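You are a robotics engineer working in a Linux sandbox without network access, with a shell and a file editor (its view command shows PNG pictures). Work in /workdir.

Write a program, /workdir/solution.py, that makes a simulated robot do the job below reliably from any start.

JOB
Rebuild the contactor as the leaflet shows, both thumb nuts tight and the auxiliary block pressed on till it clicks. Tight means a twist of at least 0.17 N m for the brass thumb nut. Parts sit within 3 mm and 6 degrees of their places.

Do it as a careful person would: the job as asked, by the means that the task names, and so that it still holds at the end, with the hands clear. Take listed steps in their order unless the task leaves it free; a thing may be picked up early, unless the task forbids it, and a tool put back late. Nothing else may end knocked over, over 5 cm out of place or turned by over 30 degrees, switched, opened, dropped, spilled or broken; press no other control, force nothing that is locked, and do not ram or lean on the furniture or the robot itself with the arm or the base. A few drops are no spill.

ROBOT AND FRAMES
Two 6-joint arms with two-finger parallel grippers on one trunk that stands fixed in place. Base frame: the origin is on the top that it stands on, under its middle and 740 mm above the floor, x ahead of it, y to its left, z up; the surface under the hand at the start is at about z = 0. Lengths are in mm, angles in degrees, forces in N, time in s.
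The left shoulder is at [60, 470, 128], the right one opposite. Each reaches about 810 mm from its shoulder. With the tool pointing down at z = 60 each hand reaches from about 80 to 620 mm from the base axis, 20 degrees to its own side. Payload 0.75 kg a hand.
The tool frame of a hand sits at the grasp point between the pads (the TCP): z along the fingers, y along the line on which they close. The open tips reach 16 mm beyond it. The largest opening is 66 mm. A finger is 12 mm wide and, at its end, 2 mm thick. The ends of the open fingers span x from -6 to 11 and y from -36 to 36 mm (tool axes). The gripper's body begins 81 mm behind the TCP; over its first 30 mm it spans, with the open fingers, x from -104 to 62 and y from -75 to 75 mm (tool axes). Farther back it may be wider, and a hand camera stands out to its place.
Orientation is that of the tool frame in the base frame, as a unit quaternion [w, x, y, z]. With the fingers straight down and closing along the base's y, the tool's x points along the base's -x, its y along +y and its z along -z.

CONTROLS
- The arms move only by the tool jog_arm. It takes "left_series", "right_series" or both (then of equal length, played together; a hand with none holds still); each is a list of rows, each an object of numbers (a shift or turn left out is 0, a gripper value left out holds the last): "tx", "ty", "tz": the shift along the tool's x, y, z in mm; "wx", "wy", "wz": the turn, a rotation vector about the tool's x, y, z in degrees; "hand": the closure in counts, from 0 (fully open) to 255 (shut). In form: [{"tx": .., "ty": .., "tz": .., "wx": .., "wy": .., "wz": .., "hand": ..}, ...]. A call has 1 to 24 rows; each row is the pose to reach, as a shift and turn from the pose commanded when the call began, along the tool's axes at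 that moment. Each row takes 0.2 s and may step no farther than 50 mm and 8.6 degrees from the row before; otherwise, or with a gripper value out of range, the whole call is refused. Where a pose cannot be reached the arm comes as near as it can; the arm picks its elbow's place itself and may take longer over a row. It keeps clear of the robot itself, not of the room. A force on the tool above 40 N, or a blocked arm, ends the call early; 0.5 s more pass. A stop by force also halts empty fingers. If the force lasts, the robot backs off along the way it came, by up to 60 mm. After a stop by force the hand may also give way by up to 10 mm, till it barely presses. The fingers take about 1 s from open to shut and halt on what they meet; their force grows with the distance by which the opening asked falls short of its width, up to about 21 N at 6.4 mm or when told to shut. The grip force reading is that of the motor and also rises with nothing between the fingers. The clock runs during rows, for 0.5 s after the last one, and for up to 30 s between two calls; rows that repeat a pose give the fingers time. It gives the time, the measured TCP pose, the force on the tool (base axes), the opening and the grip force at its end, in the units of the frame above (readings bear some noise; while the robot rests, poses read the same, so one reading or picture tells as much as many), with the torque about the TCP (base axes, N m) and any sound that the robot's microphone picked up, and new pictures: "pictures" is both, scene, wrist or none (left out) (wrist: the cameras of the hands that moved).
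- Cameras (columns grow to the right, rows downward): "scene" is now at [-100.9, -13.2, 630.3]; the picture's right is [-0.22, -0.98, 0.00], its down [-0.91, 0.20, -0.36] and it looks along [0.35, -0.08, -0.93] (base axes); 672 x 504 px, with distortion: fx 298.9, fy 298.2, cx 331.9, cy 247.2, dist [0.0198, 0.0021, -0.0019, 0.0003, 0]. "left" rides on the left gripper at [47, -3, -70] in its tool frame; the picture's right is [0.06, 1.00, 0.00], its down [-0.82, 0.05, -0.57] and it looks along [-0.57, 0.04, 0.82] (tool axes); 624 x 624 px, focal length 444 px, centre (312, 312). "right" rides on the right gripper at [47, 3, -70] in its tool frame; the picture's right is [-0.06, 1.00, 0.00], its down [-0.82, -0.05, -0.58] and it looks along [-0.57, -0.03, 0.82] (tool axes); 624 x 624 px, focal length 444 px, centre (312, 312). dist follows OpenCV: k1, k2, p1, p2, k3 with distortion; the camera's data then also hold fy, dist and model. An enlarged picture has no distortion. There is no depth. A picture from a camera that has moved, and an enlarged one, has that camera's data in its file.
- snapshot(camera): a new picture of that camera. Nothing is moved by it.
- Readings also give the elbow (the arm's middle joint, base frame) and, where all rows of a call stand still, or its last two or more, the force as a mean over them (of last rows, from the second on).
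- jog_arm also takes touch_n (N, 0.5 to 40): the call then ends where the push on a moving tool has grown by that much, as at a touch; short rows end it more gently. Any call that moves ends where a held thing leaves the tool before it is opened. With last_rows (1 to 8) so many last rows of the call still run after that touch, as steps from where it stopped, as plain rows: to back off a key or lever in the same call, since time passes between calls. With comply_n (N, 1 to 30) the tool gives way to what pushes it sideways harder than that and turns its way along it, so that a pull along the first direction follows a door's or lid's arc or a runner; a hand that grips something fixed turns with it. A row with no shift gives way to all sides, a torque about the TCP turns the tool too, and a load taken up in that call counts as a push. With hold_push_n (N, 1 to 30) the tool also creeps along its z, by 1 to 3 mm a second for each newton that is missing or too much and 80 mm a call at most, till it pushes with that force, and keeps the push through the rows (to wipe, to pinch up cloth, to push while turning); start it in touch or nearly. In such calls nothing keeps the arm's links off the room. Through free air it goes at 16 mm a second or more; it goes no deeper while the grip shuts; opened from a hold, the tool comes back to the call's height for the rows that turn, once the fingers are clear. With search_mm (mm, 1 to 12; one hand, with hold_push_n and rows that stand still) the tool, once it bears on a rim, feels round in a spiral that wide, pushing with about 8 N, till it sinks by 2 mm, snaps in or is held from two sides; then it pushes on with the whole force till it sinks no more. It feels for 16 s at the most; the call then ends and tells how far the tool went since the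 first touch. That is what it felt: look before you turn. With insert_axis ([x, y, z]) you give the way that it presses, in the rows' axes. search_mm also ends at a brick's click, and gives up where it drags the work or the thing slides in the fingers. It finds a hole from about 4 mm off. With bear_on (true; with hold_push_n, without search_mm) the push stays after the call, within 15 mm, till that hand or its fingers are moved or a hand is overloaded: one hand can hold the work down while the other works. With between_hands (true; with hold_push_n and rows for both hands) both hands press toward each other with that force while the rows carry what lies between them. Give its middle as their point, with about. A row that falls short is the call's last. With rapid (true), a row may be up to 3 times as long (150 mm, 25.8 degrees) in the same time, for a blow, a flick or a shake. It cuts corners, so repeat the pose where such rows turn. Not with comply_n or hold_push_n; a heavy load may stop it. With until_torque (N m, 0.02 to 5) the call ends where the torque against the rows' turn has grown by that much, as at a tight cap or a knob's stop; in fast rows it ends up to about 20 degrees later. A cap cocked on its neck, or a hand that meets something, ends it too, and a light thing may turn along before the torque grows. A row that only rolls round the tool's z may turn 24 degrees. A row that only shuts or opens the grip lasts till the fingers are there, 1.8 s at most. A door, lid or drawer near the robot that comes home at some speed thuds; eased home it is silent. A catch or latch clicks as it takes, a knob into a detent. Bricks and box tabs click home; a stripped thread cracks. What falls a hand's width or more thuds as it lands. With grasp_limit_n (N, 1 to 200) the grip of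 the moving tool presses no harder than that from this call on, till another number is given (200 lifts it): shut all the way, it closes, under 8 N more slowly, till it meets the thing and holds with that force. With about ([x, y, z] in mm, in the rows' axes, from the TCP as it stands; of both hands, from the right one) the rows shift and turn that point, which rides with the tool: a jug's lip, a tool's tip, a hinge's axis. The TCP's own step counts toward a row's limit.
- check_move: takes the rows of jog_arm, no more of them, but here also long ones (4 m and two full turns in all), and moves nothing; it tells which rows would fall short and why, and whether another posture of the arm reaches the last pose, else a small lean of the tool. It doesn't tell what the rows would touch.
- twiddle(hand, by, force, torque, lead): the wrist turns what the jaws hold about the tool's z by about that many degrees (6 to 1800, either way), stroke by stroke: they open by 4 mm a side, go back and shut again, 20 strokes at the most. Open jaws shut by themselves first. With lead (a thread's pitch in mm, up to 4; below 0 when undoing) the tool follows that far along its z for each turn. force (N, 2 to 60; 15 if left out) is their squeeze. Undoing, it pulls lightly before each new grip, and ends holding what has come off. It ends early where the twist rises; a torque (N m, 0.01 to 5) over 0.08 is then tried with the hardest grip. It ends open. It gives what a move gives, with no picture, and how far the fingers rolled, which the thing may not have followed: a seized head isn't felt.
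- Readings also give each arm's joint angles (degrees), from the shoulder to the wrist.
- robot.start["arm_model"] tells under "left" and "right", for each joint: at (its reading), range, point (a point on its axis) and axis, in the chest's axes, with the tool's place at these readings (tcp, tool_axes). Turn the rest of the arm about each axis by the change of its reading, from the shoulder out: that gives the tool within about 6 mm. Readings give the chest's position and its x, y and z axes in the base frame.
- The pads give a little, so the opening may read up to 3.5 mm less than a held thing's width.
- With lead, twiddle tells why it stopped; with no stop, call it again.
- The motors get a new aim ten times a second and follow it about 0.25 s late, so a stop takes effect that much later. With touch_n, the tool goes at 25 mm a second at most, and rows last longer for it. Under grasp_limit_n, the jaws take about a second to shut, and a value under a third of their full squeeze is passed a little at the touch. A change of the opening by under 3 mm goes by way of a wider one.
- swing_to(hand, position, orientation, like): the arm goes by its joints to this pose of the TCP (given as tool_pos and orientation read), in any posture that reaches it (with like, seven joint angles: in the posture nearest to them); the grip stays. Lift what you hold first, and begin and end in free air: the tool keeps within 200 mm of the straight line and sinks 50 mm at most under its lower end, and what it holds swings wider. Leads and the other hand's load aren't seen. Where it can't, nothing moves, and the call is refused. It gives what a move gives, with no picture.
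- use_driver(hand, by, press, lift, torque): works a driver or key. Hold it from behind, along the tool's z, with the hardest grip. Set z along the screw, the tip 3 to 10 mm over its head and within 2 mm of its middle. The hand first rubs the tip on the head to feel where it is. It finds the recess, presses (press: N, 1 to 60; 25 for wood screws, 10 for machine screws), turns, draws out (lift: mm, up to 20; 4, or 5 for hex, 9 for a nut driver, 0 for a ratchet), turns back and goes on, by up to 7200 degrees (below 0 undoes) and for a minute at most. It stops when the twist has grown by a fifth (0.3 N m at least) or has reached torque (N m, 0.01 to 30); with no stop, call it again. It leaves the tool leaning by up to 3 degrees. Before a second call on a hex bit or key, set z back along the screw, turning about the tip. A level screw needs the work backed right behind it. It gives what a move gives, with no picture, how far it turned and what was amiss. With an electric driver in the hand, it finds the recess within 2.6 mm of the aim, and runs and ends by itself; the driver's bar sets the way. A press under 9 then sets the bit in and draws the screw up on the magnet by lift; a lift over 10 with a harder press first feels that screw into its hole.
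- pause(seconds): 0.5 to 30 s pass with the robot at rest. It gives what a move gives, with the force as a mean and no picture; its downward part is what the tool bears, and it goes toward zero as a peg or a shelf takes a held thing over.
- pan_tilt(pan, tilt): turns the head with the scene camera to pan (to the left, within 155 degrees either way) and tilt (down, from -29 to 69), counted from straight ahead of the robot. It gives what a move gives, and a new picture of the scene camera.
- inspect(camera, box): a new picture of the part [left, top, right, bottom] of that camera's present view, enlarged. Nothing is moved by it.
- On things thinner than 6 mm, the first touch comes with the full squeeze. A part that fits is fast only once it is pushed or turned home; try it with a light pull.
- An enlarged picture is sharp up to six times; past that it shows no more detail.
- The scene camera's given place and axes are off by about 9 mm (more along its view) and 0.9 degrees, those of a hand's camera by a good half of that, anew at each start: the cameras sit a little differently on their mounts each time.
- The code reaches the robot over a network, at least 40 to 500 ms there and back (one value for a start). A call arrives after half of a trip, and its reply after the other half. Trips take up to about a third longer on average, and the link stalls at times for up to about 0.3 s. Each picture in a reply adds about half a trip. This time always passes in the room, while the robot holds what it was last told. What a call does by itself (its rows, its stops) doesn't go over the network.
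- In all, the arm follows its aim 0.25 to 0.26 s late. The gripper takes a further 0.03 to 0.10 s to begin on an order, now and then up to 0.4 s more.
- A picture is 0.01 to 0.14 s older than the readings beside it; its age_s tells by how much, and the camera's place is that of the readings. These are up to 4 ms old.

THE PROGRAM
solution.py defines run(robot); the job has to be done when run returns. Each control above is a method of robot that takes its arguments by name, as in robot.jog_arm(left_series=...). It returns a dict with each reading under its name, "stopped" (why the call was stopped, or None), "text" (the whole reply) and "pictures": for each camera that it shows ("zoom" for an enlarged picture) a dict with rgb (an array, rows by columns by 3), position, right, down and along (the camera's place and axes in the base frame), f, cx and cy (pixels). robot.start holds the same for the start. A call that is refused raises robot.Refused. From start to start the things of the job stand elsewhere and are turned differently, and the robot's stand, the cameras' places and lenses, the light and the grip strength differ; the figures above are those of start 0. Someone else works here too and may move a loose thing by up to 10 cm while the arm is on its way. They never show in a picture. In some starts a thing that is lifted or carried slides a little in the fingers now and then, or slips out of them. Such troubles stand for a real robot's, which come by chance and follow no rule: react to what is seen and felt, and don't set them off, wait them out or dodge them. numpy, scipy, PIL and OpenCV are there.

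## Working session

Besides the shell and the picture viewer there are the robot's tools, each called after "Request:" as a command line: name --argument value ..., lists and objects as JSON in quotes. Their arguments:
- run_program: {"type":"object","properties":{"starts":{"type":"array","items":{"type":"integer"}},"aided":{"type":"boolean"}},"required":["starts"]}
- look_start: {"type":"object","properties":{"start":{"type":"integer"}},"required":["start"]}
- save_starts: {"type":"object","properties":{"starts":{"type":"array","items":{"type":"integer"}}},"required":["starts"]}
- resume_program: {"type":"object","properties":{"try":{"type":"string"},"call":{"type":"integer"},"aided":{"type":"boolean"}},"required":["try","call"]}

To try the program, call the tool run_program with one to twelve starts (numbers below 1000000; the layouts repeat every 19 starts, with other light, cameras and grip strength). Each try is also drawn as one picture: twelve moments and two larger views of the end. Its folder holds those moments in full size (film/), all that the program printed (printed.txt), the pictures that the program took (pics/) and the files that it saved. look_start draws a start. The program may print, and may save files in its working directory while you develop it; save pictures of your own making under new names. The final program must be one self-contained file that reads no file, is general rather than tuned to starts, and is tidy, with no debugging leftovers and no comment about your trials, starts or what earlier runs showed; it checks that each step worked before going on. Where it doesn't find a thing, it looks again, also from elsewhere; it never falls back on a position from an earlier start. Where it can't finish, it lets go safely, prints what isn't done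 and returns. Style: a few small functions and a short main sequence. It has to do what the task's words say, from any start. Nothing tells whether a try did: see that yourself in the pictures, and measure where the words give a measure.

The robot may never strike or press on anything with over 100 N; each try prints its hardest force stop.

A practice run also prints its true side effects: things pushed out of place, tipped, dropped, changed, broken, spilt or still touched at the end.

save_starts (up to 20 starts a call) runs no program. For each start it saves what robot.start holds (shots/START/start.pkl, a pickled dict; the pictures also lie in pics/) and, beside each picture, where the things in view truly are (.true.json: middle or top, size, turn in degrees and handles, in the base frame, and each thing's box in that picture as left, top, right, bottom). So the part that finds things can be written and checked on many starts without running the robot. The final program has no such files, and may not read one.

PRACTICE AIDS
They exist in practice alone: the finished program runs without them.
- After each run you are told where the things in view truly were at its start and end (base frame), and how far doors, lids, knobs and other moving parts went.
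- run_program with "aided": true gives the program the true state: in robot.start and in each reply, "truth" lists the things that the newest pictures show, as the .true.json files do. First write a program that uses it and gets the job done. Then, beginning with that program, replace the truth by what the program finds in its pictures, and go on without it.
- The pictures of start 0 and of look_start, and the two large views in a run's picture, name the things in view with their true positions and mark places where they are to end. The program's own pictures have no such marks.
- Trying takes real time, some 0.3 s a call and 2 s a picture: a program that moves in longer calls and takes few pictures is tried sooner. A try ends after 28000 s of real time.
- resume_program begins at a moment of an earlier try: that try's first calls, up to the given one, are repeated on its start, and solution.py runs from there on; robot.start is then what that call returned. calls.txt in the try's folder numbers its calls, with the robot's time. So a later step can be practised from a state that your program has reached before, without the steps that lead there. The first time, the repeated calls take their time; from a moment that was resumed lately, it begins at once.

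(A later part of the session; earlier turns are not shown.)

View /tmp/m2.png

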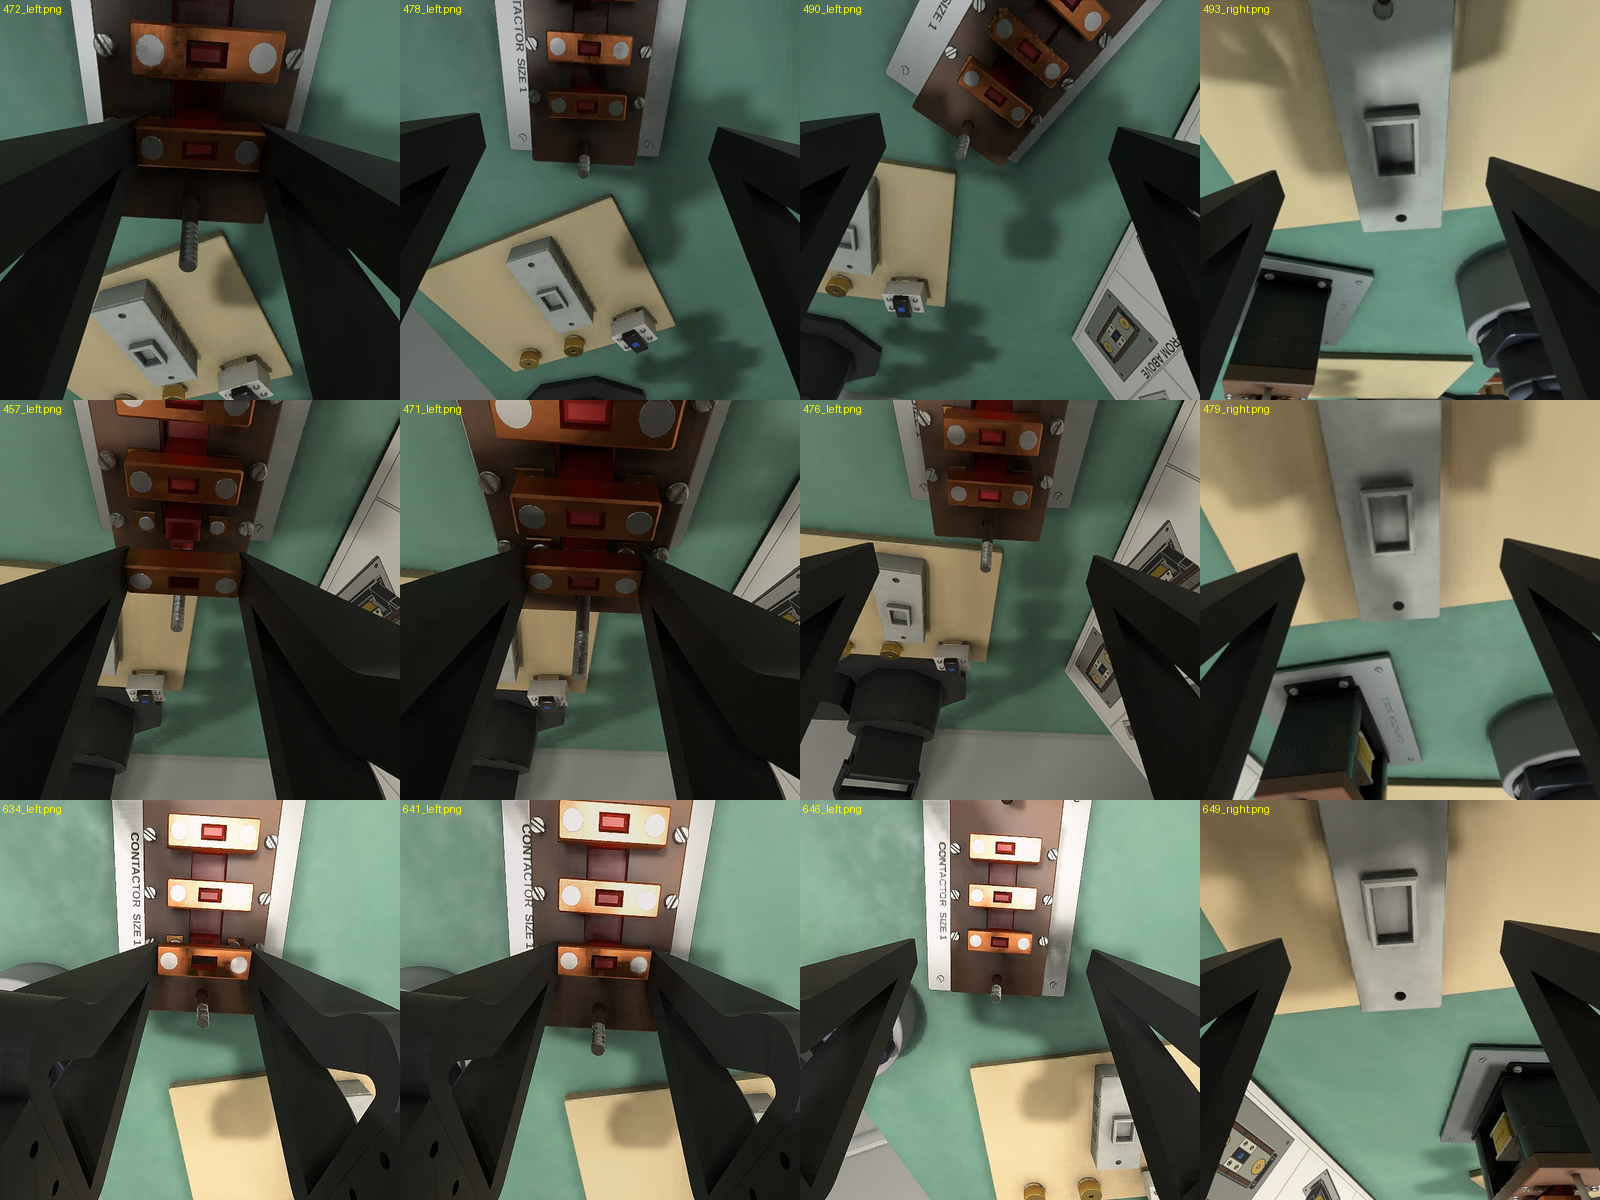

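View /workdir/runs/048_start137/film.png

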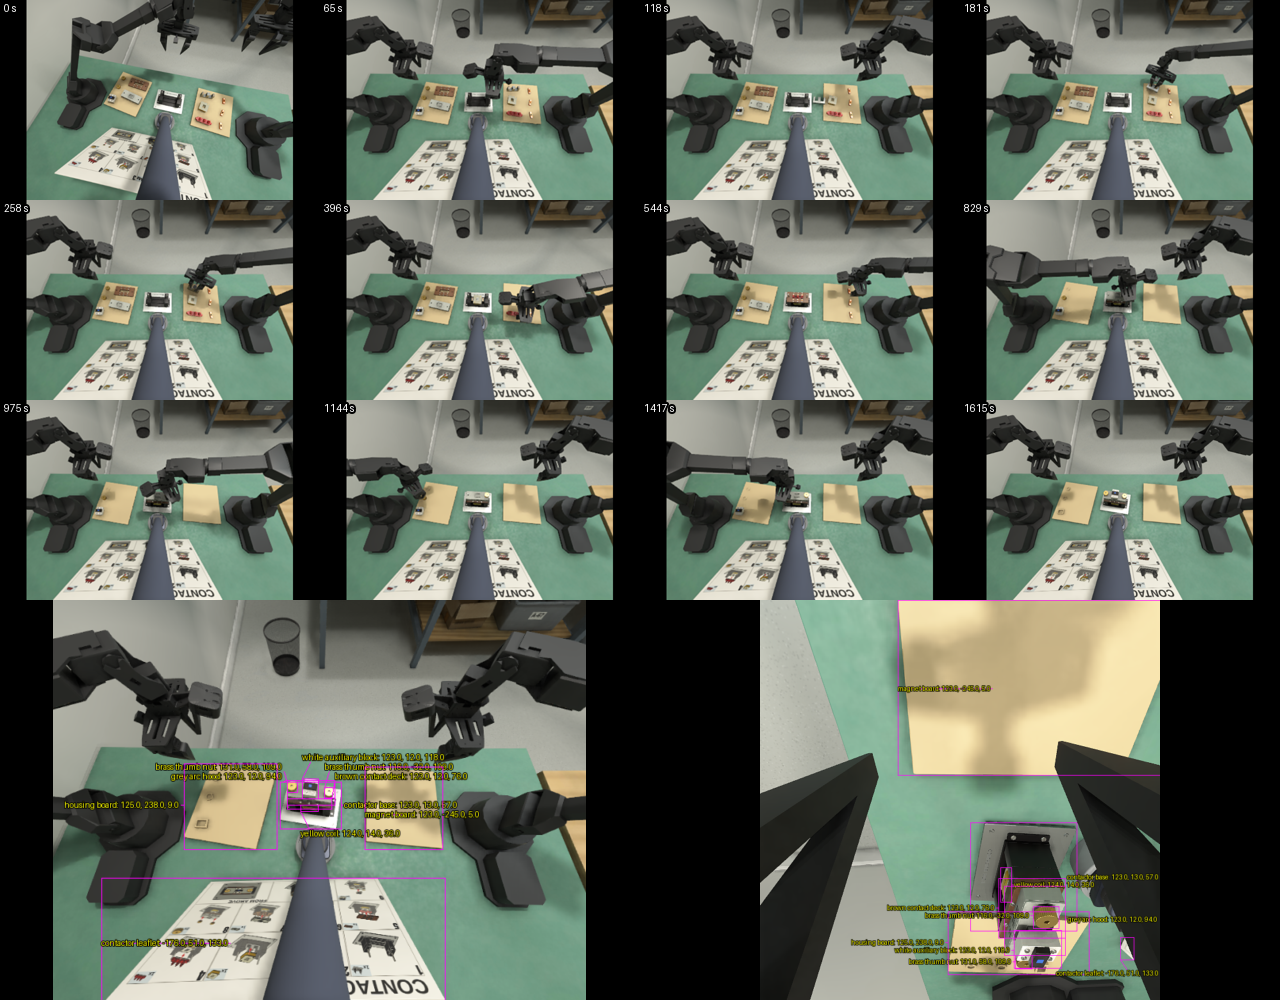

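View /workdir/runs/048_start134/film.png

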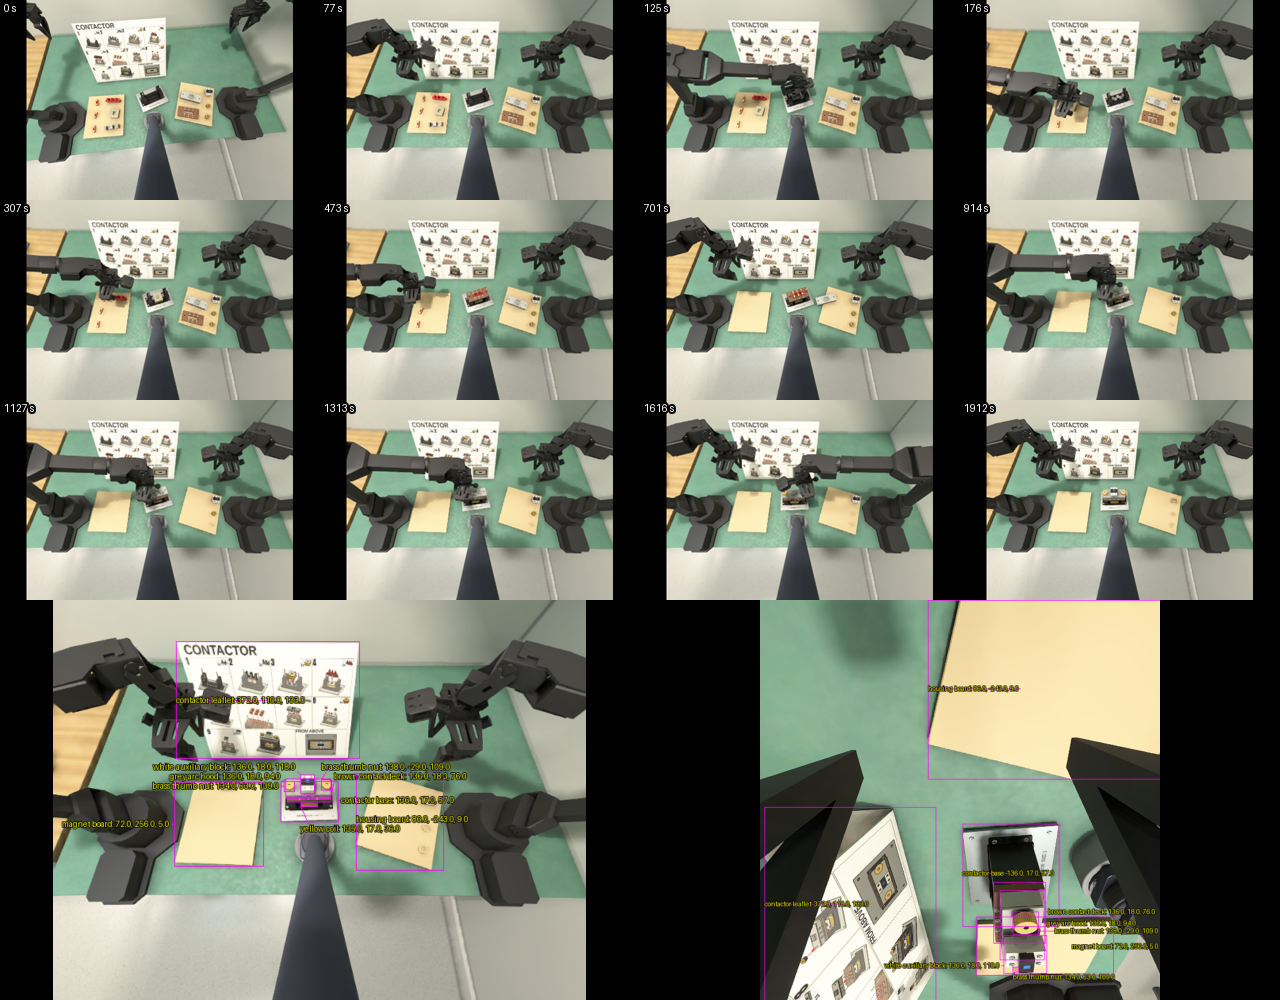

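```bash
cd /workdir && md5sum solution.py runs/048_start137/solution.py && grep -n "#" solution.py | grep -v "# ------" | cut -c1-150; grep -n -i "start [0-9]\|trial run\|earlier run\|debug\|truth\|print(" solution.py | cut -c1-150; grep -n -A32 "def wring" solution.py
python3 - <<'E'
import numpy as np
b={128:(200,38,-98,188,64,-110),129:(203,46,-107,195,66,-120),130:(140,44,-86,139,49,-87),131:(159,58,-75,161,68,-83),132:(164,-40,-96,164,-34,-98),133:(181,-48,-88,184,-41,-95),134:(142,-1,-71,136,17,-88),135:(155,38,-117,153,49,-125),136:(158,60,-75,146,78,-96),137:(126,-4,90,123,13,81)}
for k,v in b.items(): print(k, round(np.hypot(v[3]-v[0],v[4]-v[1])), v[5]-v[2])
E
```

```text
1ebe3139bae7e8189380690d317dacd3  solution.py
1ebe3139bae7e8189380690d317dacd3  runs/048_start137/solution.py
174:# Each has its foot at z = 0 and its x along the contactor's length.
489:CLEAR = 128  # a height above the contactor's studs
490:EASY_REACH, LONGEST_REACH = 555, 597  # from the shoulder to the wrist
491:NEAR_FOOT, SURE_REACH = 200, 540  # from the shoulder to the fingers, on the level
492:DRAG = np.array([0.28, 0.6, 0.3, 0.12, 0.1, 0.25])  # how far each joint trails its command, in degrees
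493:FLEX = [1.2, 1.2, 1.2, 0.3, 0.3, 0.3]  # the part of the tool's error that changes with the posture
494:HAND_BODY = [(-104, 0, -81), (-60, 0, -81), (62, 0, -70), (0, -75, -81), (0, 75, -81)]  # its outermost points
518:        self.errors = np.zeros(15)  # of the six joints' readings, of the shoulder's place, and the flex
520:        self.slack = np.zeros(6)  # how far the commanded joint angles lie from the measured ones
521:        self.frictions = []  # of the wrist, in N m
522:        self.shut, self.held, self.load = False, None, None  # the part in the fingers and its pose on the tool
523:        self.home = pose((190, 260 * self.sign, 200), (0, 0, 90 * self.sign)) @ DOWN  # it hides nothing from the head
806:    weights = (paint > 0) * np.where((colours[:, 0] > 96) & (norm(colours[:, 1:]) < 15), 0.05, 1)  # glare has no tint
841:# How a part is held: the fingertips' height over its foot (below 0: till they touch the board),
842:# its width between the pads, and the hand's turn against it.
845:# Where it is put: the part that guides it, the height of its foot, how far it slides on, the push in N,
846:# how far over its seat it may be let go, and the tilt that it may have there.
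851:# The leaflet's steps: each part and its place along the contactor.
854:# The ways in which a fallen part may lie, as its turn and its tip.
858:NECKS = dict(core=(26, 13.9), armature=(26, 8.9))  # the height and width at which a long part is held when fallen
861:TUGS = (29, 23, 35) + (47, 39, 43) * 3  # the strokes that tighten a nut, in degrees
862:DEPTHS = [pose((0, 0, z)) for z in (-8, -4, 4, 8)]  # jumps for a fit whose height is in doubt
863:LEANS = [pose(turn=(*turn, 0)) for k in (12, 24) for turn in pairs(k) + pairs(0, k)]  # for a part propped on an edge
864:PERCHES = [pose((0, 0, z), (0, turn, 0)) for z in (0, 4, 8) for turn in (-5, 0, 5)]  # for a part stuck over its seat
865:TRIES = [(0, 0), (0, 0), (0, 1), (0, -1), (1, 0), (-1, 0)]  # where beside its seat a part is aimed
985:    # Seeing
1008:            self.base.pose = self.base.pose @ pose(turn=(0, 0, 180))  # so that the far stud gets the first nut
1037:            if arm.held and arm.pose[2, 3] < 75:  # so deep in the base, the camera may see only its black inside
1074:    # Picking and placing
1123:        gap = 30 if 60 < part.pose[2, 3] < 95 else 12  # over the deck, the wide open fingers stay above the studs
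1133:        if apart(goal, part.pose @ hold) > 3:  # it is only nipped at its edge: draw it out and take it anew
1178:        sagged = slip[2] > 5.5 and arm.held.kind not in BROAD  # those are safer on the studs than carried back
1185:        blind = part.kind in BROAD  # they hide the contactor from the camera when right over it
1279:    # Getting over mishaps
1382:    # Tightening
1290:                print(f"Mishap: {trouble}.")
1431:        print(f"A nut is tight: it stood {max(twists):.2f} N m.")
1452:        print("The contactor is rebuilt.")
1454:        print(f"Given up, as {trouble}. Not fitted: {', '.join(kind for kind, _ in to_do)}.")
1458:        print(f"The hands are not parked, as {trouble}.")
727:    def wring(self, angle, step, opening, **options):
728-        """A stroke of the wrist with shut fingers, and back with open ones. Gives whether a torque stopped it,
729-        and the twist at its end, less the wrist's own friction, which shows on the way back."""
730-        start = self.q + self.slack
731-        stopped, twist = self.roll(angle, step, 0, **options), -self.twist
732-        self.roll((start - self.q - self.slack)[5] * self.roll_sign, 22, opening)
733-        self.frictions.append(self.twist)
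734-        return "torque" in stopped, twist - np.mean(self.frictions)
735-
736-    def grip(self, opening):
737-        self.held = None
738-        self.jog([dict(hand=closure(opening))] * 2)
739-
740-    def look(self):
741-        """A picture, with the camera's pose (eye), the doubt about that, and what the hand itself hides."""
742-        view = View(self.jog([dict(tx=0)], pictures="wrist")["pictures"][self.side])
743-        kept = np.r_[np.ones(9), np.full(6, np.exp(-(2 + norm(self.q - self.looked_from)) / 60))]
744-        self.errors, self.looked_from = self.errors * kept, self.q
745-        self.doubt = self.doubt * np.outer(kept, kept) + spread([0] * 9 + FLEX) * (1 - kept ** 2)
746-        view.hidden = [(finger_shape(self.opening - 1), inv(self.mount))]
747-        self.stamp(view)
748-        return view
749-
750-    def stamp(self, view):
751-        jac = self.sensitivity()
752-        view.eye, view.doubt = self.pose @ self.mount, jac @ self.doubt @ jac.T
753-
754-    def sensitivity(self):
755-        """How the camera moves, along its own axes, with each of the errors."""
756-        T, jac = self.chain(self.q + self.errors[:6])
757-        return adjoint(inv(self.mount)) @ np.hstack([jac, np.vstack([T[:3, :3].T, np.zeros((3, 3))]), np.eye(6)])
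758-
759-    def learn(self, view, eye, doubt):
128 29 -12
129 22 -13
130 5 -1
131 10 -8
132 6 -2
133 8 -7
134 19 -17
135 11 -8
136 22 -21
137 17 -9
```

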